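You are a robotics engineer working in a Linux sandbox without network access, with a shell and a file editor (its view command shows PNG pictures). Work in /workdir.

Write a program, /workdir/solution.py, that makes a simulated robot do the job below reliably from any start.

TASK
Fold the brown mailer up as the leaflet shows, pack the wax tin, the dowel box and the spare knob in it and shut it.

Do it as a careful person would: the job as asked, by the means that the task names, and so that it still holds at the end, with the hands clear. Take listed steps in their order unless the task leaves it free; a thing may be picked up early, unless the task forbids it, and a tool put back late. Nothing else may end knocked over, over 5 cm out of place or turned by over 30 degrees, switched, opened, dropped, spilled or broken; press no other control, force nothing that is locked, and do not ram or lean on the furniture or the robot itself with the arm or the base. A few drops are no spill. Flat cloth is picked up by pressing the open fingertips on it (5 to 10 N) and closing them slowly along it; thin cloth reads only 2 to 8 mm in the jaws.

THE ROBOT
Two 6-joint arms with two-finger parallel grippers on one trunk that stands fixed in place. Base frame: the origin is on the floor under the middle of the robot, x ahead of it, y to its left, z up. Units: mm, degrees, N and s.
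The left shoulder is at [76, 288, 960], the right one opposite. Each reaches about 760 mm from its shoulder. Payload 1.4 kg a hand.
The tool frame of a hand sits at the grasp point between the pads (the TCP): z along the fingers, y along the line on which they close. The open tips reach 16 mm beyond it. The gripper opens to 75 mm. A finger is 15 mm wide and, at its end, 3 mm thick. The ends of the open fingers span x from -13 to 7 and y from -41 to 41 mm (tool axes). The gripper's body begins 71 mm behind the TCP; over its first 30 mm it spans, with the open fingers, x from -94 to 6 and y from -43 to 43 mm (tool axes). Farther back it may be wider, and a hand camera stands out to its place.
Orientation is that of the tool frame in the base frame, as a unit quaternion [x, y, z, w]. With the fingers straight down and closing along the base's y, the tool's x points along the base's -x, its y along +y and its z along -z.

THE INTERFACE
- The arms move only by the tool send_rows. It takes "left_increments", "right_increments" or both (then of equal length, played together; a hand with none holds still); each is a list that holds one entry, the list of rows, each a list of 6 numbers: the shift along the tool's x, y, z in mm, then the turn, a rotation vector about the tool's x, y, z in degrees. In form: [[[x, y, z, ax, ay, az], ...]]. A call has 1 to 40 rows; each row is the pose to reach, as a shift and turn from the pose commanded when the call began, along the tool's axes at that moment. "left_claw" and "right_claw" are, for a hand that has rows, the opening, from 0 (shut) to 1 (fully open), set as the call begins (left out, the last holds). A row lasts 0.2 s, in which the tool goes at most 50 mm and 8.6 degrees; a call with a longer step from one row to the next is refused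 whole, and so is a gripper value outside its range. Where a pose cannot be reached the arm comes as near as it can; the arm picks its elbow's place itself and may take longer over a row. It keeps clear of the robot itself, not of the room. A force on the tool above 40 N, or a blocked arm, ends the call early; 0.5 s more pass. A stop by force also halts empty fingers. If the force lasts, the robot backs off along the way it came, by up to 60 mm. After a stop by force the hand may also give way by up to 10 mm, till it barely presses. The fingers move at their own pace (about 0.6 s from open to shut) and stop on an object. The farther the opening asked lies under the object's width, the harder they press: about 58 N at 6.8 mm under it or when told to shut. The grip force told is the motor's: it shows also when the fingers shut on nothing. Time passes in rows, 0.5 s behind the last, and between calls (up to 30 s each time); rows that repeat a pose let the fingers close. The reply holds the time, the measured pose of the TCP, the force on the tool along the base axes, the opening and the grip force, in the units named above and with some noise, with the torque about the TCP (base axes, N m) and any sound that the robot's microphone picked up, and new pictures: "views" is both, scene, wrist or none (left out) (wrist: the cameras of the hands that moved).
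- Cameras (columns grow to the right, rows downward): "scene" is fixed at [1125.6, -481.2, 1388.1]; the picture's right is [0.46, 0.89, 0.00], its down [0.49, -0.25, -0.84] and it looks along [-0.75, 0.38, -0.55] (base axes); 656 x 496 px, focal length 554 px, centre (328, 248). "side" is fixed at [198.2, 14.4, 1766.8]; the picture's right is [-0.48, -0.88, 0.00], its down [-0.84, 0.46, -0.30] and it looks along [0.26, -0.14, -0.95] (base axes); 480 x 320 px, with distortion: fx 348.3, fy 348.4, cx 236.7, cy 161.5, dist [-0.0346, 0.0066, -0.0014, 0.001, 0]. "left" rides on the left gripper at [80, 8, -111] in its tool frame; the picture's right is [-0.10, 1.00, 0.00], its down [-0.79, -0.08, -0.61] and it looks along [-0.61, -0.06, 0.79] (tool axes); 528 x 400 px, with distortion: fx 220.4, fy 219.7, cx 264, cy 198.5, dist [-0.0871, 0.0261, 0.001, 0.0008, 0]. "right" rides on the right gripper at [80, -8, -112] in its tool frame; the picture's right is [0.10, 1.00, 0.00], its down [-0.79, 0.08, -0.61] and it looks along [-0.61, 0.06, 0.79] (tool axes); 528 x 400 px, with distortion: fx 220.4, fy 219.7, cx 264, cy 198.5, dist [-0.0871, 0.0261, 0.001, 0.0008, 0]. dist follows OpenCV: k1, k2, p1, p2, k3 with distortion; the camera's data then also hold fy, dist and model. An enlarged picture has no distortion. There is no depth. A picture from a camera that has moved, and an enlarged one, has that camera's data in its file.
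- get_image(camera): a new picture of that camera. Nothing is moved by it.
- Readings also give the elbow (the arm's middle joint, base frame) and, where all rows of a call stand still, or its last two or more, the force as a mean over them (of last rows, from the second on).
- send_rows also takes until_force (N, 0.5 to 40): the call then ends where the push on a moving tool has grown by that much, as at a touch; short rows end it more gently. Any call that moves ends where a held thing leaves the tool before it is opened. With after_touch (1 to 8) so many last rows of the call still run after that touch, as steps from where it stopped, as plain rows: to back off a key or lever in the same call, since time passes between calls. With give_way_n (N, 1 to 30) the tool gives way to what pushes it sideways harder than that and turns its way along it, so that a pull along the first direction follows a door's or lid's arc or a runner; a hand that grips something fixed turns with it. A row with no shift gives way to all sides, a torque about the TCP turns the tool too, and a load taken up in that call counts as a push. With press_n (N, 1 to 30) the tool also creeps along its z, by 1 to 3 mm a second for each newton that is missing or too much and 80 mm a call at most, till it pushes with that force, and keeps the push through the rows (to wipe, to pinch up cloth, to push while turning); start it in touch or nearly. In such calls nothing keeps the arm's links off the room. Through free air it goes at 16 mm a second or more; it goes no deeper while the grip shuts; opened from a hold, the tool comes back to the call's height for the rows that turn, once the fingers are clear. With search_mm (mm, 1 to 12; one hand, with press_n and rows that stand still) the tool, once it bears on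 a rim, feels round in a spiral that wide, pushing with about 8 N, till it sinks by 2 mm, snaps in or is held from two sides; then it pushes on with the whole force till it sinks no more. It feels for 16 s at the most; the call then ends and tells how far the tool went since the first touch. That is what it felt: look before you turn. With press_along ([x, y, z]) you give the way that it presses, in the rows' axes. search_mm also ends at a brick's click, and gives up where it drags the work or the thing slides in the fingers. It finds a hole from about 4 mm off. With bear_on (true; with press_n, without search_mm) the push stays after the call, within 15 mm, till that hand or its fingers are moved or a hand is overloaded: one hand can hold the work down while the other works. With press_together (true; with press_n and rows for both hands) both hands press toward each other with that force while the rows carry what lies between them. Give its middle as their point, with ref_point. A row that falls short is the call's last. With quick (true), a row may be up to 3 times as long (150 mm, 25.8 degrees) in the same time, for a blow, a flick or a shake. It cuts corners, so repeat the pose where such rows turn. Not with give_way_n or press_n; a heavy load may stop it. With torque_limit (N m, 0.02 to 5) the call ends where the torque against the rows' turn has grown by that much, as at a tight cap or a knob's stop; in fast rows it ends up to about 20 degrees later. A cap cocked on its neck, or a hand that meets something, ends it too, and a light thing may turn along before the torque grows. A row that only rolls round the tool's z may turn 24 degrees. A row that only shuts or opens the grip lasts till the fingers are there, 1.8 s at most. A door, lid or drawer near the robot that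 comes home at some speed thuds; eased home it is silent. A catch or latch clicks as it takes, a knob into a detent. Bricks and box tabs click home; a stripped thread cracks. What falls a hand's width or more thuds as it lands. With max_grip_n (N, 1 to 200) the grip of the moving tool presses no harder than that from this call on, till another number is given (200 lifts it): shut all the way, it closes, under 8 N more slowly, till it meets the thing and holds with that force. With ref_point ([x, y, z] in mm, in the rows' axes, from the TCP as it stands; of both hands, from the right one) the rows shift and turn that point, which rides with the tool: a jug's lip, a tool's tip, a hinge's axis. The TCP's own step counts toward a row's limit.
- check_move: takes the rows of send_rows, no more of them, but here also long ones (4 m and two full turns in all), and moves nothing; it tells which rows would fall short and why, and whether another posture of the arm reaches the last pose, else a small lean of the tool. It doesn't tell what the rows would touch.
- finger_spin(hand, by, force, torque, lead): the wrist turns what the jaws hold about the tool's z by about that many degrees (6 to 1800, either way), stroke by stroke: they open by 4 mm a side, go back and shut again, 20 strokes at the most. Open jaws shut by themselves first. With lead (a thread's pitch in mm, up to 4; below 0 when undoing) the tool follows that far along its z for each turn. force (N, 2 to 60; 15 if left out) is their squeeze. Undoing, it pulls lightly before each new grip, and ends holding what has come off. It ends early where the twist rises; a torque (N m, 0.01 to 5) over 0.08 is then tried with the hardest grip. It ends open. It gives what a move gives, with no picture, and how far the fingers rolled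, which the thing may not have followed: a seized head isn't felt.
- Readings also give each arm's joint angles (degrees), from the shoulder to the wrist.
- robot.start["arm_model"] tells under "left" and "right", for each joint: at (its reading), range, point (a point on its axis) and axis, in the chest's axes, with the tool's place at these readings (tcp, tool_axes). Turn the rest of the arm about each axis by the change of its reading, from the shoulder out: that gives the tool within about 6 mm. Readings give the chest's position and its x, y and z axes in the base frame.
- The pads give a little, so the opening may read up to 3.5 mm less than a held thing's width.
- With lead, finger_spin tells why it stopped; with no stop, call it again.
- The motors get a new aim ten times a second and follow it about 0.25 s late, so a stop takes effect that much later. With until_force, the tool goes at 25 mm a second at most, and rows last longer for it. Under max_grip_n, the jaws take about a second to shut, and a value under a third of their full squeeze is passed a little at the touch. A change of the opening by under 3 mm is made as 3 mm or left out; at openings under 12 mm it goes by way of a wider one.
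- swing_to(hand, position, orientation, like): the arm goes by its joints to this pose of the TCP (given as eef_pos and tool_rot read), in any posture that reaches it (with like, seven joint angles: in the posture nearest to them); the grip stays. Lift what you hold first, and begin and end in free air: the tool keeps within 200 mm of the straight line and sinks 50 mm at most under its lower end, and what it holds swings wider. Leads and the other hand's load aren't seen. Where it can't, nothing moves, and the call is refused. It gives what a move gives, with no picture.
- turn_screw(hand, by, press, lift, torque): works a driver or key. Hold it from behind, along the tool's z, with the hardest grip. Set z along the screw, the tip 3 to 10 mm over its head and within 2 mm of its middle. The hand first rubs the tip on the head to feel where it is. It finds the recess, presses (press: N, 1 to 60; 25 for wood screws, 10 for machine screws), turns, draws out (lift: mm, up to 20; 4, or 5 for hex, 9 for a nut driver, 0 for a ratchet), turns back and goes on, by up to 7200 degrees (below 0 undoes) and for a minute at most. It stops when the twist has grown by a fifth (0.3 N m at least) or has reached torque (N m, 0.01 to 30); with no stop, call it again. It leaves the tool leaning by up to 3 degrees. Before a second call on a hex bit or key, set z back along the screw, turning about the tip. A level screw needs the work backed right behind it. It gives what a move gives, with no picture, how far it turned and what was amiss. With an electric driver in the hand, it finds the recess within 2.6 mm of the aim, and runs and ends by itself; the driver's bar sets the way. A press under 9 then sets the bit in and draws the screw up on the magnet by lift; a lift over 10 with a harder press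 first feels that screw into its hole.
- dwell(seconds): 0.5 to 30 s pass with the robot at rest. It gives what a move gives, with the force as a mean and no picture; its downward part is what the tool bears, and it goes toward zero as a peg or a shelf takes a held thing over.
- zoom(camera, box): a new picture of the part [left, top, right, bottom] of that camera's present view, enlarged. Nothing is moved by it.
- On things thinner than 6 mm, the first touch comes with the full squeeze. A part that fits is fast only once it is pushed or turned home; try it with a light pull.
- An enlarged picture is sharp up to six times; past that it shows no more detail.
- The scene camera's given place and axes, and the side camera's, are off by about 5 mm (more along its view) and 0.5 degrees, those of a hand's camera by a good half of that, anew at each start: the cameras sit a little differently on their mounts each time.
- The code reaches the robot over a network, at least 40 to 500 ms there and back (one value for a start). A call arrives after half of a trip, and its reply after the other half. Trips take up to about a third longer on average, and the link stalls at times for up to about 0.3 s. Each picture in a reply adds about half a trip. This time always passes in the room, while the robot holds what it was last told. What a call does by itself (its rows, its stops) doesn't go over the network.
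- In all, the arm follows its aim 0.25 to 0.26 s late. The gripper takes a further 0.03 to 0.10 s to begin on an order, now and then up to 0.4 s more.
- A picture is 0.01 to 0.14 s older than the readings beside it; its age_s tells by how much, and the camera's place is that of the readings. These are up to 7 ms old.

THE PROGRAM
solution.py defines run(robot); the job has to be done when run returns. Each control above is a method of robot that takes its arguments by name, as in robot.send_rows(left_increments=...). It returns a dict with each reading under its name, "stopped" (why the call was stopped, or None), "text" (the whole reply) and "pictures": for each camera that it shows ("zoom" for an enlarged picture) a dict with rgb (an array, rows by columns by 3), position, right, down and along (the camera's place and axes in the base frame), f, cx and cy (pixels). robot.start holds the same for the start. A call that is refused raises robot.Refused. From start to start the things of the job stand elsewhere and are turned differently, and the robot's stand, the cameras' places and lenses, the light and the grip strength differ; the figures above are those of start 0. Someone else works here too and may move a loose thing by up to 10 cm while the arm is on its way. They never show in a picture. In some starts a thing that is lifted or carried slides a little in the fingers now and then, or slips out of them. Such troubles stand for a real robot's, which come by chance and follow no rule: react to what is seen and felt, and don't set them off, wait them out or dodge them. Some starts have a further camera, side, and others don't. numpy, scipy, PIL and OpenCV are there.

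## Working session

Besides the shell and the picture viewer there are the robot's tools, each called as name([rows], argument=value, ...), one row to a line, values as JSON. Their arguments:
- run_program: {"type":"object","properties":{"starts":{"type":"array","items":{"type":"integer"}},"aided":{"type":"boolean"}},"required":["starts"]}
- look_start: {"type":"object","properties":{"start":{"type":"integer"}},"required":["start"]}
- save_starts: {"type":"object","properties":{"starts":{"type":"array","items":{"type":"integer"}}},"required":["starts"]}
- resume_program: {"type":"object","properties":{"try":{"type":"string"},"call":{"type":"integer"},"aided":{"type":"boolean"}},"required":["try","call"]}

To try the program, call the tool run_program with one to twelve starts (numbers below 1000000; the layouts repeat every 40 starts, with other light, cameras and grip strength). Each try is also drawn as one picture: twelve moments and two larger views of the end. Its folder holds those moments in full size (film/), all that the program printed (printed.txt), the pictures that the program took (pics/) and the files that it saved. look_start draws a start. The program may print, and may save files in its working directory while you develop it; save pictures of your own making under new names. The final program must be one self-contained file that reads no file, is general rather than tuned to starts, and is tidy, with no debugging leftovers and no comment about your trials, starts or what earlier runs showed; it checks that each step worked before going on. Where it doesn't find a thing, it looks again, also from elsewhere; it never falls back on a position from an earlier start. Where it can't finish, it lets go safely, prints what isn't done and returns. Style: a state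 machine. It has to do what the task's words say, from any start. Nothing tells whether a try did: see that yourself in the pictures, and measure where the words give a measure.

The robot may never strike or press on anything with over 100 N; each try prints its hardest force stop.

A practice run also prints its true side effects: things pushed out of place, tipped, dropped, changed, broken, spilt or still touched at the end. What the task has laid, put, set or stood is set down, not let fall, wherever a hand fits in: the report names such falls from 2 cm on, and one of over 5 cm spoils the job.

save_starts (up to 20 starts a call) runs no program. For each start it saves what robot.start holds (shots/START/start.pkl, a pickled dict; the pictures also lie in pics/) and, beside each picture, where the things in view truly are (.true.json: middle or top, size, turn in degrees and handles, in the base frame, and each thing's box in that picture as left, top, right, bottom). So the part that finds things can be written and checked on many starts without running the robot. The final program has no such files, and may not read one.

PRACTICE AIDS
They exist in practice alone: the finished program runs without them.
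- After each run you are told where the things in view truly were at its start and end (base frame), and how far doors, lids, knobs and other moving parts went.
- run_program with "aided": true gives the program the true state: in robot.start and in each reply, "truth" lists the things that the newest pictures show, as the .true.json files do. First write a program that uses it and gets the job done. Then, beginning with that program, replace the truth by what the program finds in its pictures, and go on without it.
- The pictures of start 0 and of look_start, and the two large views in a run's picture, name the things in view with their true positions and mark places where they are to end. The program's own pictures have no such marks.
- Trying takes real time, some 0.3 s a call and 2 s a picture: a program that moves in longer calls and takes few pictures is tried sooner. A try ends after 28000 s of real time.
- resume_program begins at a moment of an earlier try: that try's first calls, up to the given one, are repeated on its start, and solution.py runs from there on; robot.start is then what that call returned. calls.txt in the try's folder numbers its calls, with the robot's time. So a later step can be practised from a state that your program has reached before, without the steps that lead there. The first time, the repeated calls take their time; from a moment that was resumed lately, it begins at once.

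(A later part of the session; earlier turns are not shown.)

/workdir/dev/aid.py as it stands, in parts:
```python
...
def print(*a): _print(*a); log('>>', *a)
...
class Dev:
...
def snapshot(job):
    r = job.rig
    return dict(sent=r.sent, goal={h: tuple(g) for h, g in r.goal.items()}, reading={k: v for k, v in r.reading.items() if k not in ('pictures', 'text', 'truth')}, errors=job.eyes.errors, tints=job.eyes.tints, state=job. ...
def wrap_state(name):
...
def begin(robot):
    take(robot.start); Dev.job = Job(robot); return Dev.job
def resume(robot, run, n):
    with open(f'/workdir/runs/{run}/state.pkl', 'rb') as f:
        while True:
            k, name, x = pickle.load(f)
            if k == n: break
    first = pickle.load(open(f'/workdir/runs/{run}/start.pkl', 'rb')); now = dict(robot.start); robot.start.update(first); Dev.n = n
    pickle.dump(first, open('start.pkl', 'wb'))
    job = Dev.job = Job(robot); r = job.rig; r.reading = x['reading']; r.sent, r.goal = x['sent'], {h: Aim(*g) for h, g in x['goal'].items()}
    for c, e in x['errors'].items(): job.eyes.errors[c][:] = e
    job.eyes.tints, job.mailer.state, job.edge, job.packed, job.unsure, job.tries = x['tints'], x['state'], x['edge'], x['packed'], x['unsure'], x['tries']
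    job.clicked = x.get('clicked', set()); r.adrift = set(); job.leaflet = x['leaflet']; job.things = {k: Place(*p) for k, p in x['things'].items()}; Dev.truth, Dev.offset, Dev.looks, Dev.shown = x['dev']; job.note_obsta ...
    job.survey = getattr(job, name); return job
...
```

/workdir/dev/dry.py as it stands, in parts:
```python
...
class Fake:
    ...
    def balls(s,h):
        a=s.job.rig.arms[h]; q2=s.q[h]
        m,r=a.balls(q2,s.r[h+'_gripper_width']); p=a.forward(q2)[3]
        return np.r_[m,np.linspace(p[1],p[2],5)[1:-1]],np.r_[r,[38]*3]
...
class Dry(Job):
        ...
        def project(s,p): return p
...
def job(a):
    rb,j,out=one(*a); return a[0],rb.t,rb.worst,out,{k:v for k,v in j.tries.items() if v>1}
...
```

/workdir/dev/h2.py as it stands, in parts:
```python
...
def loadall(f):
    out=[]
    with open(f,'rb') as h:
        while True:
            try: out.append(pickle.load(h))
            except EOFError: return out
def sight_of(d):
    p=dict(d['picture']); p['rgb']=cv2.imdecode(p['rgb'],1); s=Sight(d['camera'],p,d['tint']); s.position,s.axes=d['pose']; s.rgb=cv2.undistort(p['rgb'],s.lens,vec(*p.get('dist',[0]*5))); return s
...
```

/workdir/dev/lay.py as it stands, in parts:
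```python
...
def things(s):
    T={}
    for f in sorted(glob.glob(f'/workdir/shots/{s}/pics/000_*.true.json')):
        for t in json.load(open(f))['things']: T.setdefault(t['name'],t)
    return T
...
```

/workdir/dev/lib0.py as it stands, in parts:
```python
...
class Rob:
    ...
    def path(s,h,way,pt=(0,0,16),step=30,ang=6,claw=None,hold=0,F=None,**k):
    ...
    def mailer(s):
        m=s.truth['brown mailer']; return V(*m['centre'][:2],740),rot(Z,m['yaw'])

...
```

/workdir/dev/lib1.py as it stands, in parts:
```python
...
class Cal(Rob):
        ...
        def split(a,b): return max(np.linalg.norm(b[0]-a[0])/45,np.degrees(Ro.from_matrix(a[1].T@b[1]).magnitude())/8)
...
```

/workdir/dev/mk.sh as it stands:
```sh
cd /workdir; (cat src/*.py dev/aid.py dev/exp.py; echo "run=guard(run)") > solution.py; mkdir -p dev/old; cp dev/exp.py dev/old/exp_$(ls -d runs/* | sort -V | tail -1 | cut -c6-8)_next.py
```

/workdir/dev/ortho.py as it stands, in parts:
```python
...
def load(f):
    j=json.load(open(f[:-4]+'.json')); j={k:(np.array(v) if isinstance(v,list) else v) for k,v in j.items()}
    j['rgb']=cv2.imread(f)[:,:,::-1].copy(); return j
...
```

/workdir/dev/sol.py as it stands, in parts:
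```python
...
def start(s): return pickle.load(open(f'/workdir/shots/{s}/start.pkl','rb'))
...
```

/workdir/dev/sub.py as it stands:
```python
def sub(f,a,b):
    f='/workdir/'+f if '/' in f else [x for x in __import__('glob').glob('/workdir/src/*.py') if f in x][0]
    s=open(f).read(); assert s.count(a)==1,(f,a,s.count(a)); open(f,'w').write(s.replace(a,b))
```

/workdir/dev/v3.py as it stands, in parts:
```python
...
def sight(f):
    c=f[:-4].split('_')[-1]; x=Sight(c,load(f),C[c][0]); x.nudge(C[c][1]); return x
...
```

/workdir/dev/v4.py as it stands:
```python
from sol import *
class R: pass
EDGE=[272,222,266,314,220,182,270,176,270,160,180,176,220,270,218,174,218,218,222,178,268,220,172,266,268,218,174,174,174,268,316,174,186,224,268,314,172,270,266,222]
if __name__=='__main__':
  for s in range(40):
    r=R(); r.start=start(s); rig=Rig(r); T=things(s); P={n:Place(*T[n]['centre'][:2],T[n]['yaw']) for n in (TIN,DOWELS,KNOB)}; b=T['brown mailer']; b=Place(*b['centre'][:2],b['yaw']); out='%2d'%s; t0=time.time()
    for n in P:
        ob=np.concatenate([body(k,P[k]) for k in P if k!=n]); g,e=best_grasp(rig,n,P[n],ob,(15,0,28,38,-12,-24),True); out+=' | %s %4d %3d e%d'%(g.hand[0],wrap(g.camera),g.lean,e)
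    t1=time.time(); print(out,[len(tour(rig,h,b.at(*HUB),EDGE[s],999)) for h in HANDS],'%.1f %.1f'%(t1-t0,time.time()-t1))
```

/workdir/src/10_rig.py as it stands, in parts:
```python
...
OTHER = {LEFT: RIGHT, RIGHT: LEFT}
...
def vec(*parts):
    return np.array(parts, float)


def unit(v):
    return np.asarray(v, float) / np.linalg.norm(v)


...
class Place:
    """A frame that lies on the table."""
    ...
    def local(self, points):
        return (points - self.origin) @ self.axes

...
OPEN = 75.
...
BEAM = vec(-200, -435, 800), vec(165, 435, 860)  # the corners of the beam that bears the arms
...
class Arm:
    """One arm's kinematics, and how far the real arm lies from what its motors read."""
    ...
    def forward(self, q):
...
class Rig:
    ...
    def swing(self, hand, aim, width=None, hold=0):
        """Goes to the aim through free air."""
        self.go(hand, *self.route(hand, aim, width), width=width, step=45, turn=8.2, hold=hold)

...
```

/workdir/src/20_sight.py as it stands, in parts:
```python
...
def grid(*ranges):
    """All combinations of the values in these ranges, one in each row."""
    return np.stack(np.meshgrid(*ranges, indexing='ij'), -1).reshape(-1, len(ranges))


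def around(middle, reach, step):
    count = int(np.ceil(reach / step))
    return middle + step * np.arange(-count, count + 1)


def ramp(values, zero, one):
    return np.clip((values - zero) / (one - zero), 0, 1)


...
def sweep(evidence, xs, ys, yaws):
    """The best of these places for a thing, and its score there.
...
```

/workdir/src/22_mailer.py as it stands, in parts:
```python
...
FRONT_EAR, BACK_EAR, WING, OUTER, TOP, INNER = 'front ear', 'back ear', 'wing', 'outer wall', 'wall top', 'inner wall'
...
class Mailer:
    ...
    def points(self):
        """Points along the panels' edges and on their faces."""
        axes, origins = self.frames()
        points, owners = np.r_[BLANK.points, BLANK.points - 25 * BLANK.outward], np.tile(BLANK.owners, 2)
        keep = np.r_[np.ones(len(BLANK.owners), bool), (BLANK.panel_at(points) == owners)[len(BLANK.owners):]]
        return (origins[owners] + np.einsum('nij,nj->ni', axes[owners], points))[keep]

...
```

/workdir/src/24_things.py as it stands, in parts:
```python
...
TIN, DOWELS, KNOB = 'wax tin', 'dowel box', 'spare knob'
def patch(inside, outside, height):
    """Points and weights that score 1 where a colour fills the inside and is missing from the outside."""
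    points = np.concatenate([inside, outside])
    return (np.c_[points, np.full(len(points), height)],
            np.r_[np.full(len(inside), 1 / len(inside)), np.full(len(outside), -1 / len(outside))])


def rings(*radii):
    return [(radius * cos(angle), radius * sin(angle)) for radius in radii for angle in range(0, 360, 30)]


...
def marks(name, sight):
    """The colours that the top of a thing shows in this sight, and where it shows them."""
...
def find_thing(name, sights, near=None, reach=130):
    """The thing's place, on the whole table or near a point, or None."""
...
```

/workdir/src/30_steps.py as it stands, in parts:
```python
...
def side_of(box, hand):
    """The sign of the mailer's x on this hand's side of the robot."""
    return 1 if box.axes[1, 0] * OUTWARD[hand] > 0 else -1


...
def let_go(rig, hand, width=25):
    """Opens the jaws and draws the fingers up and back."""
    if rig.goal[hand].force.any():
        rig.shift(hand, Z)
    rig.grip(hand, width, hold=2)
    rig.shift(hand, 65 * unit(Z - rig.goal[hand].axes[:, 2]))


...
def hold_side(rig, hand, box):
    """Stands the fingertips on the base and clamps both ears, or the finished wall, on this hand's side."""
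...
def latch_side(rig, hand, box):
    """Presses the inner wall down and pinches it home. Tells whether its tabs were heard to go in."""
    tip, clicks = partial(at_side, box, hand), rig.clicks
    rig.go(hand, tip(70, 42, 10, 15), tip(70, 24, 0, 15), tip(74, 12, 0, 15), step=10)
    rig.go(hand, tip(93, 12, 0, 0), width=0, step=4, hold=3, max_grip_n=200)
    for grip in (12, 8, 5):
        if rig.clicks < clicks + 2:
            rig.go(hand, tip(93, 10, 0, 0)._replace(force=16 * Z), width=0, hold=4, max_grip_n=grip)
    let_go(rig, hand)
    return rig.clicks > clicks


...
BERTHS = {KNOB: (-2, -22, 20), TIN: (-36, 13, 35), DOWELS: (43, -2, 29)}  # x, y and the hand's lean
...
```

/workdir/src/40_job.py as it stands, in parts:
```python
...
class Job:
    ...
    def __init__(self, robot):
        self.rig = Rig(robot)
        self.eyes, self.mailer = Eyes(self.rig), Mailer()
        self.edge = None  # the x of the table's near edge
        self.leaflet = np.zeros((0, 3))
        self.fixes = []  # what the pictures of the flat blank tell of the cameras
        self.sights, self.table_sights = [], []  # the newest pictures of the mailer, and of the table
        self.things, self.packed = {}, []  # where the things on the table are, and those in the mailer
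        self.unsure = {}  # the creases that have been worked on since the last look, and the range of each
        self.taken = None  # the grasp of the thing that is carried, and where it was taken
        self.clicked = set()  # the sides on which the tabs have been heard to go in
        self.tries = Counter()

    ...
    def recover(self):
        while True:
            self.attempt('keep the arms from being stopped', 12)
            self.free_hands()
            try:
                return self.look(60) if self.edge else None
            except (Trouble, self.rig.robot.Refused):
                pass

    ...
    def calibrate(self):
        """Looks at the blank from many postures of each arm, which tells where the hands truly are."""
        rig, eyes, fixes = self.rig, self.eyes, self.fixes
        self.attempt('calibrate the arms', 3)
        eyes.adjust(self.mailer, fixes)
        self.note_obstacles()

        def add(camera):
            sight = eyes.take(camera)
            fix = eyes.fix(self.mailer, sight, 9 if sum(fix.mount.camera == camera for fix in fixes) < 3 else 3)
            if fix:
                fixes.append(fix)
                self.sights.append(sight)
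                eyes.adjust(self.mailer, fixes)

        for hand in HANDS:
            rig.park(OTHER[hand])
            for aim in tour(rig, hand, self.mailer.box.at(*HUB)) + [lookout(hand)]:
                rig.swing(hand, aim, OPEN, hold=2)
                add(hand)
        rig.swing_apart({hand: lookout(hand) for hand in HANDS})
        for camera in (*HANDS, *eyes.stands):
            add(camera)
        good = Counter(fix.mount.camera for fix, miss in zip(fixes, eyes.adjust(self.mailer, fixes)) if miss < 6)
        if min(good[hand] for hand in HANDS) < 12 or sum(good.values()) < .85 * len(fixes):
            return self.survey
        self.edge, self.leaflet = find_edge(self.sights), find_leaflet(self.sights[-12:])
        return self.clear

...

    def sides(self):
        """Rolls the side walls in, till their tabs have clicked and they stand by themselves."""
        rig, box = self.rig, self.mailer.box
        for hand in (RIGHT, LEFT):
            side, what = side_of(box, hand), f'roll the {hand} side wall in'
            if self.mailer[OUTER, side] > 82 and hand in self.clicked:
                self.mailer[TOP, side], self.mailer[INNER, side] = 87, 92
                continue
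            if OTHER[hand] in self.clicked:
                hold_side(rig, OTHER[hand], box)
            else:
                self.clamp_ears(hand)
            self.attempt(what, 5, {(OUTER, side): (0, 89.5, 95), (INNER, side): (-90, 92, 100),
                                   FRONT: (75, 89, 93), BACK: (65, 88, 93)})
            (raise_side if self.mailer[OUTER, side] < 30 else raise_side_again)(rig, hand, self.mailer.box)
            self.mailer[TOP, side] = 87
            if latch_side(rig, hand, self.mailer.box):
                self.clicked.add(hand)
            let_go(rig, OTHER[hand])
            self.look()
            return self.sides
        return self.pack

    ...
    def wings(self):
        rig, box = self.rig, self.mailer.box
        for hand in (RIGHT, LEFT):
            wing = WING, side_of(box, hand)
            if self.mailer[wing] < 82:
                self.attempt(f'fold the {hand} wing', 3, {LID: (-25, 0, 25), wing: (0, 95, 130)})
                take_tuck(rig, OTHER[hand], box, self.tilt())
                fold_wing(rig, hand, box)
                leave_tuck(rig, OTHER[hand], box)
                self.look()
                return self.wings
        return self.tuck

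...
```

```bash
cd /workdir/dev && cat > t9.py <<'E'
from h2 import *
R={}
def own(arm,q):
    b,r=arm.balls(q,75); p=arm.forward(q)[3]; b,r=b[:14],r[:14]
    sh=(np.linalg.norm(b-p[1],axis=1)-r); up=(cdist(b,np.linspace(p[1],p[2],6)[1:]).min(1)-r)
    return round(sh.min()),int(sh.argmin()),round(up.min()),int(up.argmin())
for f in sorted(glob.glob('/workdir/runs/0[67]*/moves.pkl')):
    try: st=pickle.load(open(os.path.dirname(f)+'/start.pkl','rb'))
    except Exception: continue
    A={h:Arm(st['arm_model'][h],vec(*st['chest position'])) for h in HANDS}
    for m in loadall(f):
        R.setdefault(m[1],[]).append((*own(A[m[2]],m[3]),f.split('/')[3],m[0]))
for k,v in sorted(R.items(),key=lambda kv:min(kv[1])[0])[:7]: print(k,len(v),sorted(v)[:6])
print()
for k,v in sorted(R.items(),key=lambda kv:min(x[2] for x in kv[1]))[:5]: print(k,len(v),sorted(v,key=lambda x:x[2])[:5])
E
python t9.py
```

```text
release.grip 34 [(35, 13, 63, 13, '073_start45', 70), (37, 13, 58, 13, '073_start45', 204), (37, 13, 59, 13, '073_start45', 137), (151, 11, 155, 11, '073_start51', 142), (180, 13, 174, 13, '068_start22', 132), (187, 13, 151, 13, '073_start45', 68)]
calibrate.swing 483 [(35, 13, 63, 13, '073_start45', 67), (37, 13, 58, 13, '073_start45', 201), (37, 13, 59, 13, '073_start45', 134), (45, 13, 62, 13, '073_start45', 132), (45, 13, 62, 13, '073_start45', 199), (73, 13, 101, 13, '073_start53', 10)]
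release.shift 34 [(72, 13, 57, 13, '073_start45', 71), (77, 13, 56, 13, '073_start45', 138), (80, 13, 57, 13, '073_start45', 205), (130, 7, 154, 7, '073_start51', 143), (155, 13, 163, 13, '073_start53', 98), (170, 13, 149, 13, '068_start22', 133)]
raise_side.swing 33 [(99, 13, 123, 13, '070_start3', 437), (141, 13, 162, 13, '075_start44', 332), (164, 13, 176, 13, '072_start3', 514), (168, 13, 178, 13, '072_start3', 462), (171, 13, 180, 13, '072_start3', 410), (175, 13, 186, 13, '078_start44', 399)]
fold_back.go 90 [(113, 13, 124, 13, '068_start12', 237), (113, 13, 127, 13, '068_start12', 239), (118, 13, 126, 13, '068_start6', 288), (119, 13, 125, 13, '068_start6', 286), (120, 13, 126, 13, '068_start12', 235), (121, 13, 128, 13, '073_start53', 306)]
fold_back.insist 60 [(113, 13, 125, 13, '068_start12', 238), (113, 13, 127, 13, '068_start12', 240), (118, 13, 126, 13, '068_start6', 289), (119, 13, 125, 13, '068_start6', 287), (120, 13, 125, 13, '068_start12', 236), (121, 13, 128, 13, '073_start53', 307)]
fetch.swing 63 [(114, 13, 134, 13, '073_start47', 89), (134, 13, 155, 13, '073_start51', 99), (146, 13, 164, 13, '073_start50', 89), (146, 13, 165, 13, '073_start47', 109), (160, 13, 176, 11, '073_start41', 89), (171, 13, 180, 13, '073_start53', 89)]

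release.shift 34 [(77, 13, 56, 13, '073_start45', 138), (72, 13, 57, 13, '073_start45', 71), (80, 13, 57, 13, '073_start45', 205), (220, 3, 144, 13, '073_start45', 69), (218, 3, 144, 13, '073_start45', 136)]
release.grip 34 [(37, 13, 58, 13, '073_start45', 204), (37, 13, 59, 13, '073_start45', 137), (35, 13, 63, 13, '073_start45', 70), (187, 13, 151, 13, '073_start45', 68), (187, 13, 151, 13, '073_start45', 202)]
calibrate.swing 483 [(37, 13, 58, 13, '073_start45', 201), (37, 13, 59, 13, '073_start45', 134), (45, 13, 62, 13, '073_start45', 132), (45, 13, 62, 13, '073_start45', 199), (35, 13, 63, 13, '073_start45', 67)]
raise_side.swing 33 [(99, 13, 123, 13, '070_start3', 437), (141, 13, 162, 13, '075_start44', 332), (197, 13, 167, 13, '070_start3', 380), (189, 13, 173, 13, '073_start53', 401), (184, 13, 174, 13, '073_start47', 362)]
fold_back.go 90 [(113, 13, 124, 13, '068_start12', 237), (119, 13, 125, 13, '068_start6', 286), (120, 13, 126, 13, '068_start12', 235), (118, 13, 126, 13, '068_start6', 288), (113, 13, 127, 13, '068_start12', 239)]
```

```bash
cd /workdir/dev && python - <<'E'
from sub import sub
sub('10_',"""        \"\"\"For each of the arm's balls, how far it is from the beam and from these points.\"\"\"
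        middles, radii = self.arms[hand].balls(q, width)
        room = np.linalg.norm(middles - np.clip(middles, *BEAM), axis=1)
""","""        \"\"\"For each of the arm's balls, how far it is from the beam, from its shoulder and from these points.\"\"\"
        middles, radii = self.arms[hand].balls(q, width)
        room = np.minimum(np.linalg.norm(middles - np.clip(middles, *BEAM), axis=1),
                          np.linalg.norm(middles - self.arms[hand].pivots[1], axis=1) - SHOULDER)
""")
sub('10_',"FINGER_BALLS = np","SHOULDER = 60  # the radius of a ball that holds it\nFINGER_BALLS = np")
E
cat > t9.py <<'E'
from h2 import *
D=[d for d in pickle.load(open('/tmp/things_all.pkl','rb')) if len(d['sights'])==1]
ims=[];seen=set()
for d in D:
    key=(d['name'],d['truth']['tilt'],d['run'] if d['truth']['tilt'] else d['run'][:3])
    if key in seen or d['run'][:3]!='073': continue
    seen.add(key)
    s=sight_of(d['sights'][0]); c=s.project(np.r_[np.array(d['truth']['centre'][:2])+d['off'][:2],750]).astype(int)
    im=cv2.getRectSubPix(s.rgb,(160,160),tuple(map(float,c))); ims.append(cv2.resize(im,None,fx=2,fy=2)[...,::-1]); print(key,d['truth'])
cv2.imwrite('/tmp/m.png',np.hstack(ims))
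E
python t9.py; grep -n -i "knob\|>>" /workdir/runs/073_start53/log.txt | cut -c1-170 | head -50
```

```text
('spare knob', 0, '073') {'name': 'spare knob', 'centre': [288.0, -211.0, 751.0], 'size': [34.0, 34.0, 22.0], 'yaw': -2.0, 'tilt': 0, 'foot_top_z': [740.0, 762.0], 'n': 91}
('wax tin', 0, '073') {'name': 'wax tin', 'centre': [319.0, 395.0, 750.0], 'size': [52.0, 52.0, 20.0], 'yaw': -96.0, 'tilt': 0, 'foot_top_z': [740.0, 760.0], 'n': 101}
('dowel box', 0, '073') {'name': 'dowel box', 'centre': [384.0, -274.0, 750.0], 'size': [60.0, 38.0, 20.0], 'yaw': -131.0, 'tilt': 0, 'foot_top_z': [740.0, 760.0], 'n': 111}
('spare knob', 180, '073_start53') {'name': 'spare knob', 'centre': [449.0, -461.0, 751.0], 'size': [34.0, 34.0, 22.0], 'yaw': 56.0, 'tilt': 180, 'foot_top_z': [740.0, 762.0], 'n': 447}
3:  thing spare knob 4 386,-256,0 [ 1.2 -1.2] 
7:  thing spare knob 1 391,-252,0 [6.2 2.8] 
13:>> In "clear": a move was stopped (stopped in row 5 (right hand): the held thing left the tool; the commanded pose is now the measured one).
17:  thing spare knob 4 451,-458,0 [-1.6  2.5] 
247:  thing spare knob 1 445,-467,0 [-7.3 -5.7] 
251:>> In "pack": the jaws missed the thing.
255:  thing spare knob 4 450,-457,0 [-1.3  2.3] 
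257:  thing spare knob 1 446,-465,0 [-5.3 -6. ] 
261:>> In "pack": the jaws missed the thing.
265:  thing spare knob 4 451,-456,0 [-2.3  2.8] 
267:  thing spare knob 1 446,-465,0 [-7.8 -6.2] 
271:>> In "pack": the jaws missed the thing.
275:  thing spare knob 4 451,-456,0 [-2.6  2.5] 
277:  thing spare knob 1 445,-466,0 [-8.3 -7.5] 
281:>> In "pack": the jaws missed the thing.
285:  thing spare knob 4 451,-455,0 [-2.6  2.3] 
287:  thing spare knob 1 445,-465,0 [-8.3 -7.7] 
291:>> In "pack": the jaws missed the thing.
295:  thing spare knob 4 451,-456,0 [-2.6  1.5] 
297:  thing spare knob 1 446,-464,0 [-7.6 -6.7] 
301:>> In "pack": the jaws missed the thing.
305:  thing spare knob 4 451,-456,0 [-2.3  0.5] 
307:>> Not done: could not pack the spare knob; the mailer is not packed and shut.
```

View /tmp/m.png

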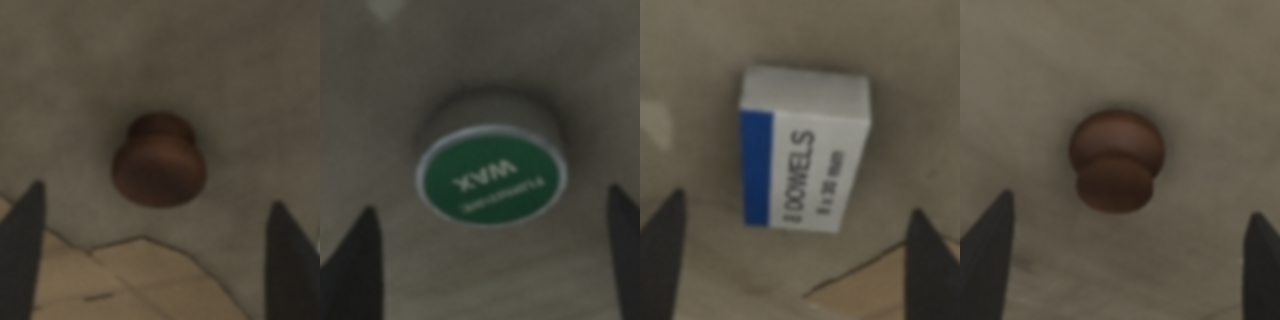

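```bash
cd /workdir/dev && cat > t3.py <<'E'
from h2 import *
D=[d for d in pickle.load(open('/tmp/things_all.pkl','rb')) if not d['run'].startswith('057') and d['name']==KNOB]
def score(sights,marks,near,reach=130):
    evidence = [mark for sight in sights for mark in marks(sight)]
    xs, ys = ((np.arange(170, 800, 7), np.arange(-600, 600, 7)) if near is None else (around(near[0], reach, 5), around(near[1], reach, 5)))
    place, _ = sweep(evidence, xs, ys, [0])
    for reach, step in ((10, 2.5), (3, .75)):
        place, score = sweep(evidence, around(place.origin[0], reach, step), around(place.origin[1], reach, step), [0])
    return place,score
red=lambda sight: ramp(sight.red - .5 * sight.yellow, .08, .2)
def sil(sight,at,flip):
    ray=at-sight.position; slant=ray[:2]/ray[2]
    pts=grid(around(0,48,3),around(0,48,3))
    gap=np.min([np.linalg.norm(pts-(11-(22-z if flip else z))*slant,axis=1)-r for z,r in ((0,12.5),(8,10),(13,16),(16,17),(20,13))],0)
    return [(sight,red(sight),*patch(pts[(gap<-1)&(gap>-8)],pts[(gap>1)&(gap<8)],11))]
R={}
for d in D:
    S=[sight_of(x) for x in d['sights']]; true=np.array(d['truth']['centre'][:2])+d['off'][:2]
    p,sc=score(S,lambda s:marks(KNOB,s),*(d['args'] or (None,)))
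    r=[score(S,lambda s:sil(s,p.origin,f),p.origin,12) for f in (0,1)]; k=int(r[1][1]>r[0][1])
    e=np.linalg.norm(r[k][0].origin[:2]-true)
    R.setdefault((len(S),len(d['args']),d['truth']['tilt']),[]).append([np.linalg.norm(p.origin[:2]-true),sc,e,r[k][1],k])
    if len(S)==1: print(d['run'],d['truth']['tilt'],p.origin[:2]-true,[(x[0].origin[:2]-true,round(x[1],2)) for x in r])
np.set_printoptions(precision=2)
for k,v in sorted(R.items()):
    v=np.array(v); print(k,len(v),'err',np.percentile(v[:,0],(50,90,100)),np.percentile(v[:,2],(50,90,100)),'score',np.percentile(v[:,1],(0,10,50)),np.percentile(v[:,3],(0,10,50)),v[:,4].mean())
E
python t3.py
```

```text
060_start12 0 [4.4 3.1] [(array([6.1, 4.1]), np.float64(0.93)), (array([6.1, 4.1]), np.float64(0.83))]
060_start22 0 [-1.5  0.8] [(array([-0.5,  0.8]), np.float64(0.93)), (array([-0.5,  0.8]), np.float64(0.82))]
060_start6 0 [0.6 1.4] [(array([2.3, 0.6]), np.float64(0.92)), (array([2.3, 0.6]), np.float64(0.82))]
067_start22 0 [-3.   0.3] [(array([-2. , -0.4]), np.float64(0.95)), (array([-1.3,  0.3]), np.float64(0.83))]
068_start12 0 [4.6 1.9] [(array([6.3, 2.7]), np.float64(0.93)), (array([7.1, 3.4]), np.float64(0.83))]
068_start12 0 [5.3 2.4] [(array([7.1, 2.4]), np.float64(0.94)), (array([7.8, 3.9]), np.float64(0.84))]
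068_start22 0 [-1.4  1.9] [(array([0.3, 1.9]), np.float64(0.93)), (array([0.3, 1.9]), np.float64(0.82))]
068_start6 0 [-3.8  6.8] [(array([1.2, 1.8]), np.float64(0.18)), (array([-8.1, 16.8]), np.float64(0.17))]
068_start6 0 [-0.1  0.3] [(array([1.7, 0.3]), np.float64(0.93)), (array([1.7, 0.3]), np.float64(0.81))]
073_start41 0 [-0.3  2. ] [(array([1.2, 3.5]), np.float64(0.94)), (array([1.5, 3.5]), np.float64(0.83))]
073_start41 0 [ 1.2 -0.5] [(array([ 3. , -0.5]), np.float64(0.95)), (array([3.7, 0.3]), np.float64(0.83))]
073_start44 0 [1.5 2.4] [(array([4. , 2.4]), np.float64(0.85)), (array([3.2, 4.2]), np.float64(0.8))]
073_start44 0 [5.5 1.4] [(array([6.5, 1.4]), np.float64(0.93)), (array([7.2, 2.2]), np.float64(0.82))]
073_start44 0 [4.5 1.2] [(array([7. , 1.9]), np.float64(0.94)), (array([7. , 2.9]), np.float64(0.83))]
073_start47 0 [1.5 2.8] [(array([1.5, 2.8]), np.float64(0.92)), (array([2.2, 5.3]), np.float64(0.88))]
073_start47 0 [2.7 2.6] [(array([4.5, 2.6]), np.float64(0.93)), (array([5.2, 3.3]), np.float64(0.83))]
073_start48 0 [0.2 1.2] [(array([1.9, 3. ]), np.float64(0.91)), (array([2.7, 3.7]), np.float64(0.81))]
073_start48 0 [3.9 2. ] [(array([5.7, 2. ]), np.float64(0.91)), (array([7.2, 3.5]), np.float64(0.82))]
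073_start50 0 [-3.4  1. ] [(array([0.6, 1.7]), np.float64(0.96)), (array([0.9, 1.7]), np.float64(0.84))]
073_start51 0 [4.9 2.1] [(array([5.6, 2.1]), np.float64(0.92)), (array([6.4, 2.9]), np.float64(0.81))]
073_start51 0 [5.9 2.1] [(array([7.6, 2.1]), np.float64(0.94)), (array([8.4, 3.6]), np.float64(0.84))]
073_start53 0 [2.9 2.8] [(array([4.7, 2.8]), np.float64(0.95)), (array([4.7, 3.5]), np.float64(0.85))]
073_start53 180 [-7.3 -5.7] [(array([ 1.2, -0.7]), np.float64(0.84)), (array([1.7, 0. ]), np.float64(0.89))]
073_start53 180 [-5.3 -6. ] [(array([ 1.4, -1.7]), np.float64(0.86)), (array([ 2.2, -1. ]), np.float64(0.91))]
073_start53 180 [-7.8 -6.2] [(array([ 0.4, -2. ]), np.float64(0.85)), (array([ 0.7, -1.2]), np.float64(0.9))]
073_start53 180 [-8.3 -7.5] [(array([ 0.7, -1.7]), np.float64(0.84)), (array([ 0.9, -1.5]), np.float64(0.89))]
073_start53 180 [-8.3 -7.7] [(array([-0.1, -2.7]), np.float64(0.84)), (array([ 0.7, -2. ]), np.float64(0.89))]
073_start53 180 [-7.6 -6.7] [(array([ 0.7, -1.7]), np.float64(0.86)), (array([ 1.4, -1. ]), np.float64(0.9))]
(1, 1, 0) 22 err [3.63 5.83 7.82] [4.19 7.36 7.91] score [0.27 0.78 0.84] [0.18 0.91 0.93] 0.0
(1, 1, 180) 6 err [10.08 11.29 11.38] [1.75 2.25 2.39] score [0.8  0.8  0.81] [0.89 0.89 0.9 ] 1.0
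(4, 0, 0) 17 err [1.88 3.37 4.04] [1.67 3.66 3.74] score [1.51 1.63 2.13] [1.4  1.47 2.  ] 0.0
(4, 0, 180) 7 err [2.99 3.6  3.61] [0.77 1.15 1.38] score [1.88 1.95 2.09] [1.79 1.85 1.96] 1.0
(4, 2, 0) 7 err [1.74 2.54 3.36] [1.85 2.79 2.89] score [2.32 2.39 3.17] [2.31 2.39 3.01] 0.0
```

```bash
cd /workdir/dev && cat > t9.py <<'E'
from h2 import *
for f in sorted(glob.glob('/workdir/runs/0[67]*/things.pkl')):
    if not os.path.exists(os.path.dirname(f)+'/looks.pkl'): continue
    L=loadall(os.path.dirname(f)+'/looks.pkl'); out=[]; D=loadall(f)
    for i,d in enumerate(D):
        if len(d['args'])==2 and d['truth']:
            l=min(L,key=lambda l:abs(l['n']-d['truth']['n'])); t=l['truth']['brown mailer']; b=Place(*t['centre'][:2],t['yaw'])
            c=D[i-1]; s=sight_of(c['sights'][0]); p=find_thing(c['name'],[s],*c['args']); e=p.origin[:2]-c['truth']['centre'][:2]-l['offset'][:2]; tool=c['sights'][0]['mount'][4]; u=unit(tool[:2,0])
            out.append('%s %s seen%+.1f'%(d['name'][-4:],b.local(vec(*d['truth']['centre']))[:2]-BERTHS[d['name']][:2],e@u))
    if out: print(f.split('/')[3],*out)
E
python t9.py
```

```text
068_start12 knob [ 0.4 -3. ] seen-5.8  tin [1. 0.] seen+2.3  box [0. 1.] seen-3.0
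073_start41 knob [-0.1 -3.1] seen-0.8  tin [-0.5 -0.3] seen-2.9  box [-1.   1.5] seen+3.6
073_start44 knob [-0. -3.] seen-4.4  tin [-1.  2.] seen+7.7  box [-1. -2.] seen-7.2
073_start47 knob [ 1.3 -3.1] seen-3.6  tin [0.2 2.1] seen+1.9  box [0.  2.3] seen-1.8
073_start48 knob [-0.2 -2.1] seen-4.4  tin [ 1.5 -0.2] seen-0.9  box [ 0.1 -0.5] seen-2.9
073_start50 knob [ 0.8 -0.1] seen+2.3  tin [ 1.5 -0.2] seen-2.7  box [0.1 0.5] seen+5.3
073_start51 knob [ 0.8 -1.1] seen-6.2  tin [1.5 0.8] seen+3.0  box [0.  2.5] seen+3.9
```

```bash
cd /workdir/dev && cat > t3.py <<'E'
from h2 import *
D=[d for d in pickle.load(open('/tmp/things_all.pkl','rb')) if not d['run'].startswith('057') and d['name']==KNOB]
def score(sights,marks,near,reach=130):
    evidence = [mark for sight in sights for mark in marks(sight)]
    xs, ys = ((np.arange(170, 800, 7), np.arange(-600, 600, 7)) if near is None else (around(near[0], reach, 5), around(near[1], reach, 5)))
    place, _ = sweep(evidence, xs, ys, [0])
    for reach, step in ((10, 2.5), (3, .75)):
        place, score = sweep(evidence, around(place.origin[0], reach, step), around(place.origin[1], reach, step), [0])
    return place,score
red=lambda sight: ramp(sight.red - .5 * sight.yellow, .08, .2)
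MS={'old':lambda s:marks(KNOB,s),
 'two':lambda s:[(s,red(s)/2,*patch(rings(7,12),rings(20,26),z)) for z in (6,19)],
 'two2':lambda s:[(s,red(s)/2,*patch(rings(7,14),rings(20,26),z)) for z in (8,19)],
 'two3':lambda s:[(s,red(s)/2,*patch(rings(5,10,15),rings(19,24,29),z)) for z in (7,19)],
 'three':lambda s:[(s,red(s)/3,*patch(rings(7,14),rings(20,26),z)) for z in (5,13,21)]}
R={}
for d in D:
    S=[sight_of(x) for x in d['sights']]; true=np.array(d['truth']['centre'][:2])+d['off'][:2]; u=unit(d['sights'][0]['mount'][4][:2,0])
    for k,m in MS.items():
        p,sc=score(S,m,*(d['args'] or (None,))); e=p.origin[:2]-true
        R.setdefault((len(S),len(d['args']),d['truth']['tilt'],k),[]).append([np.linalg.norm(e),e@u,sc])
np.set_printoptions(precision=2)
for k,v in sorted(R.items()):
    v=np.array(v); print(k,len(v),'err',np.percentile(v[:,0],(50,90,100)),'u',np.percentile(v[:,1],(10,50,90)),'score',np.percentile(v[:,2],(0,10,50)))
E
python t3.py
```

```text
(1, 1, 0, 'old') 22 err [3.63 5.83 7.82] u [-5.39 -2.83  0.82] score [0.27 0.78 0.84]
(1, 1, 0, 'three') 22 err [2.92 4.48 8.55] u [-2.92 -0.88  3.27] score [0.13 0.66 0.69]
(1, 1, 0, 'two') 22 err [ 2.76  5.51 10.17] u [-1.93 -0.22  5.13] score [0.14 0.74 0.77]
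(1, 1, 0, 'two2') 22 err [ 2.89  4.65 16.05] u [-2.78 -0.47  3.29] score [0.15 0.72 0.74]
(1, 1, 0, 'two3') 22 err [ 2.94  4.62 12.5 ] u [-2.61 -0.66  3.32] score [0.15 0.72 0.75]
(1, 1, 180, 'old') 6 err [10.08 11.29 11.38] u [ 8.36  9.87 10.94] score [0.8  0.8  0.81]
(1, 1, 180, 'three') 6 err [4.01 5.08 5.19] u [2.6  3.48 4.34] score [0.73 0.73 0.74]
(1, 1, 180, 'two') 6 err [4.51 5.59 5.63] u [2.83 3.47 4.36] score [0.79 0.79 0.79]
(1, 1, 180, 'two2') 6 err [3.97 4.52 4.97] u [1.91 3.38 3.94] score [0.75 0.75 0.76]
(1, 1, 180, 'two3') 6 err [3.23 4.04 4.53] u [1.47 2.16 2.83] score [0.77 0.78 0.78]
(4, 0, 0, 'old') 17 err [1.88 3.37 4.04] u [-2.08  1.01  2.56] score [1.51 1.63 2.13]
(4, 0, 0, 'three') 17 err [1.78 3.84 4.27] u [-3.7  -0.3   0.77] score [1.41 1.45 1.88]
(4, 0, 0, 'two') 17 err [1.73 3.5  4.27] u [-3.27 -0.54  0.63] score [1.62 1.65 2.12]
(4, 0, 0, 'two2') 17 err [1.41 3.32 3.93] u [-3.09 -0.32  1.07] score [1.43 1.47 1.94]
(4, 0, 0, 'two3') 17 err [1.58 3.84 4.27] u [-3.7  -0.32  0.87] score [1.48 1.49 1.92]
(4, 0, 180, 'old') 7 err [2.99 3.6  3.61] u [2.11 2.9  3.15] score [1.88 1.95 2.09]
(4, 0, 180, 'three') 7 err [1.66 2.11 2.65] u [0.55 1.57 2.08] score [1.83 1.9  1.99]
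(4, 0, 180, 'two') 7 err [0.87 1.39 1.6 ] u [0.29 0.63 1.1 ] score [2.19 2.24 2.33]
(4, 0, 180, 'two2') 7 err [2.2  2.38 2.4 ] u [0.77 1.44 1.98] score [1.9  1.98 2.07]
(4, 0, 180, 'two3') 7 err [1.72 2.35 2.62] u [0.63 1.23 1.93] score [1.97 2.04 2.12]
(4, 2, 0, 'old') 7 err [1.74 2.54 3.36] u [-1.14 -0.39  0.44] score [2.32 2.39 3.17]
(4, 2, 0, 'three') 7 err [1.98 2.98 3.56] u [-1.44 -0.81 -0.37] score [2.08 2.1  2.74]
(4, 2, 0, 'two') 7 err [2.95 3.47 3.61] u [-2.12 -1.41 -0.02] score [2.22 2.27 2.98]
(4, 2, 0, 'two2') 7 err [1.71 2.66 2.78] u [-1.42 -0.42  0.27] score [2.18 2.19 2.88]
(4, 2, 0, 'two3') 7 err [1.71 2.23 2.59] u [-0.96 -0.8   0.03] score [2.13 2.16 2.81]
```

```bash
cd /workdir/dev && python - <<'E'
from sub import sub
sub('24_',"""        return [(sight, reddish, *patch(rings(7, 14), rings(20, 26), 16))]""","""        return [(sight, reddish / 2, *patch(rings(5, 10, 15), rings(19, 24, 29), height)) for height in (7, 19)]""")
sub('24_','The colours that the top of a thing shows','The colours that a thing shows')
E
cat > t9.py <<'E'
from h2 import *
D=[d for d in pickle.load(open('/tmp/things_all.pkl','rb')) if d['run']=='068_start6' and d['name']==KNOB and len(d['sights'])==1]
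ims=[]
for d in D:
    s=sight_of(d['sights'][0]); print(d['truth'],d['args'],s.table_tint); ims+=[s.rgb[...,::-1],cv2.cvtColor((ramp(s.red - .5 * s.yellow, .08, .2)*255).astype(np.uint8),cv2.COLOR_GRAY2BGR)]
cv2.imwrite('/tmp/m.png',np.vstack([np.hstack(ims[:2]),np.hstack(ims[2:])]))
E
python t9.py
```

```text
{'name': 'spare knob', 'centre': [554.0, -362.0, 751.0], 'size': [34.0, 34.0, 22.0], 'yaw': -60.0, 'tilt': 0, 'foot_top_z': [740.0, 762.0], 'n': 91} (array([ 451.8, -349.8,  740. ]),) 0.21000000000000027
{'name': 'spare knob', 'centre': [554.0, -362.0, 751.0], 'size': [34.0, 34.0, 22.0], 'yaw': -60.0, 'tilt': 0, 'foot_top_z': [740.0, 762.0], 'n': 130} (array([ 550.5, -365.2,  740. ]),) 0.21000000000000027
```

View /tmp/m.png

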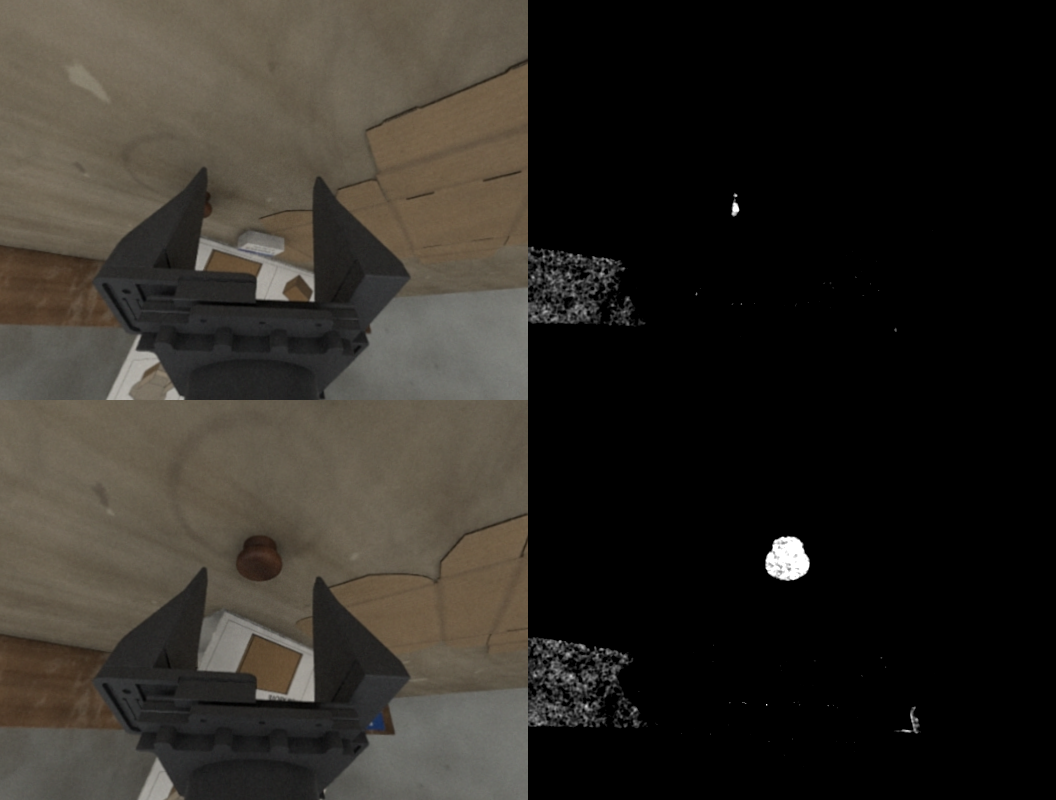

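```bash
cd /workdir/dev && python - <<'E'
from sub import sub
sub('40_',"""                rig.swing(hand, aim, OPEN, hold=2)
                add(hand)
""","""                rig.swing(hand, aim, OPEN, hold=2)
                add(hand)
""")
sub('40_',"""        self.clicked = set()  # the sides on which the tabs have been heard to go in
""","""        self.clicks = Counter()  # how many tabs have been heard to go in on each hand's side
""")
sub('40_',"""            if self.mailer[OUTER, side] > 82 and hand in self.clicked:
                self.mailer[TOP, side], self.mailer[INNER, side] = 87, 92
                continue
            if OTHER[hand] in self.clicked:
                hold_side(rig, OTHER[hand], box)
""","""            if self.rolled(hand):
                self.mailer[TOP, side], self.mailer[INNER, side] = 87, 92
                continue
            if self.rolled(OTHER[hand]):
                hold_side(rig, OTHER[hand], box)
""")
sub('40_',"""            (raise_side if self.mailer[OUTER, side] < 30 else raise_side_again)(rig, hand, self.mailer.box)
            self.mailer[TOP, side] = 87
            if latch_side(rig, hand, self.mailer.box):
                self.clicked.add(hand)
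            let_go(rig, OTHER[hand])
""","""            clicks = rig.clicks
            try:
                (raise_side if self.mailer[OUTER, side] < 30 else raise_side_again)(rig, hand, self.mailer.box)
                self.mailer[TOP, side] = 87
                latch_side(rig, hand, self.mailer.box)
                let_go(rig, OTHER[hand])
            finally:
                self.clicks[hand] += rig.clicks - clicks
""")
sub('40_',"""    def sides(self):
""","""    def rolled(self, hand):
        \"\"\"Whether the side wall stands by itself and its tabs were heard to go in, or it has withstood three tries.\"\"\"
        return self.mailer[OUTER, side_of(self.mailer.box, hand)] > 82 and (
            self.clicks[hand] > 0 or self.tries[f'roll the {hand} side wall in'] > 2)

    def sides(self):
""")
sub('30_',"""    \"\"\"Presses the inner wall down and pinches it home. Tells whether its tabs were heard to go in.\"\"\"""","""    \"\"\"Presses the inner wall down and pinches it home, easing the pinch till both tabs are heard to go in.\"\"\"""")
sub('30_',"""    let_go(rig, hand)
    return rig.clicks > clicks
""","""    let_go(rig, hand)
""")
sub('40_',"if self.mailer[wing] < 82:","if self.mailer[wing] < 88:")
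sub('40_',"'keep the arms from being stopped', 12","'keep the arms from being stopped', 20")
sub('dev/aid.py',"clicked=job.clicked","clicks=job.clicks")
sub('dev/aid.py',"job.clicked = x.get('clicked', set());","job.clicks = x.get('clicks', Counter(x.get('clicked', ())));")
E
cat > exp.py <<'E'
def run(robot):
    Dev.override = False
    begin(robot).run()
E
sh mk.sh; time python dry.py "range(40)" 2>&1 | tail -40 | cut -c1-220
```

```text
Still running in the background as job /tmp/bash_jobs.1000/1bafe187ab0a (pid 5833).
```

```bash
cd /workdir; cat /tmp/bash_jobs.1000/1bafe187ab0a/rc /tmp/bash_jobs.1000/1bafe187ab0a/stdout /tmp/bash_jobs.1000/1bafe187ab0a/stderr 2>&1 | tail -50; ps aux | grep -c "dry.py"; grep -n "def rolled" -A4 src/40_job.py; cat dev/exp.py; tail -5 solution.py
```

```text
0
12 e220 t927 {'turn the blank': 3, 'lift the front wall': 2, 'hold the back wall upright': 5, 'roll the right side wall in': 4} {'In "sides": the back wall is not held upright.': 1} []
14 e218 t798 {'turn the blank': 2, 'lift the front wall': 2, 'hold the back wall upright': 3, 'roll the right side wall in': 2} {'In "sides": the back wall is not held upright.': 1} []
17 e218 t184 {'set the spare knob aside': 5, 'keep the arms from being stopped': 4} {'In "clear": no hand gets at the spare knob.': 4, 'Not done: could not set the spare knob aside; the mailer is not packed and shut.': 1
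23 e266 t883 {'lift the front wall': 2, 'bring the mailer to the middle': 2, 'hold the back wall upright': 3, 'roll the right side wall in': 2, 'roll the left side wall in': 3} {'In "sides": the back wall is not held upr
24 e268 t718 {'turn the blank': 3, 'lift the front wall': 2, 'roll the left side wall in': 6} {'Not done: could not roll the left side wall in; the mailer is not packed and shut.': 1} []
33 e224 t895 {'turn the blank': 3, 'lift the front wall': 2, 'hold the back wall upright': 4, 'keep the arms from being stopped': 3, 'roll the right side wall in': 2, 'roll the left side wall in': 2, 'shut the lid': 2} {
34 e268 t733 {'lift the front wall': 2, 'keep the arms from being stopped': 2, 'hold the back wall upright': 2} {'In "raise_front": a hand cannot reach ': 1, 'In "sides": the back wall is not held upright.': 1} ['In "rai
36 e172 t900 {'turn the blank': 4, 'lift the front wall': 2, 'hold the back wall upright': 3, 'keep the arms from being stopped': 2, 'roll the left side wall in': 3} {'In "sides": the back wall is not held upright.': 2} 
arms press_down<drag<align 1 [(5, 21)]
arms swing<press_down<drag 1 [(-3, 21)]
beam left b13 drag<align<job 1 [(-1, 14)]
beam left b13 let_go<latch_side<sides 4 [(3, 3), (3, 13), (3, 15)]
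beam left b13 release<free_hands<recover 1 [(1, 23)]
beam left b7 drag<align<job 4 [(-9, 32), (-2, 9), (2, 19)]
beam left b9 crease_front<square_front<job 2 [(-4, 23), (3, 34)]
beam right b13 drag<align<job 4 [(-8, 22), (2, 12), (4, 33)]
beam right b13 let_go<latch_side<sides 1 [(1, 23)]
beam right b14 swing<tuck_in<shut 2 [(-12, 35), (-9, 2)]
beam right b14 tuck_in<shut<job 2 [(-15, 35), (-10, 2)]
limit left j2 swing<survey<job 1 [(5, 6)]
limit left j2 swing<take_front<raise_back 1 [(4, 34)]
limit left j3 swing<take_front<raise_back 1 [(3, 32)]
limit right j2 crease_tuck<tuck<job 6 [(2, 37), (4, 13), (4, 27)]
limit right j2 swing<press_down<drag 1 [(3, 21)]
limit right j2 swing<tuck_in<shut 1 [(5, 2)]
limit right j3 swing<press_down<drag 1 [(4, 21)]

real	9m44.396s
user	18m59.984s
sys	0m0.250s
1
403:    def rolled(self, hand):
404-        """Whether the side wall stands by itself and its tabs were heard to go in, or it has withstood three tries."""
405-        return self.mailer[OUTER, side_of(self.mailer.box, hand)] > 82 and (
406-            self.clicks[hand] > 0 or self.tries[f'roll the {hand} side wall in'] > 2)
407-
def run(robot):
    Dev.override = False
    begin(robot).run()
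    globals()[name] = g
def run(robot):
    Dev.override = False
    begin(robot).run()
run=guard(run)
```

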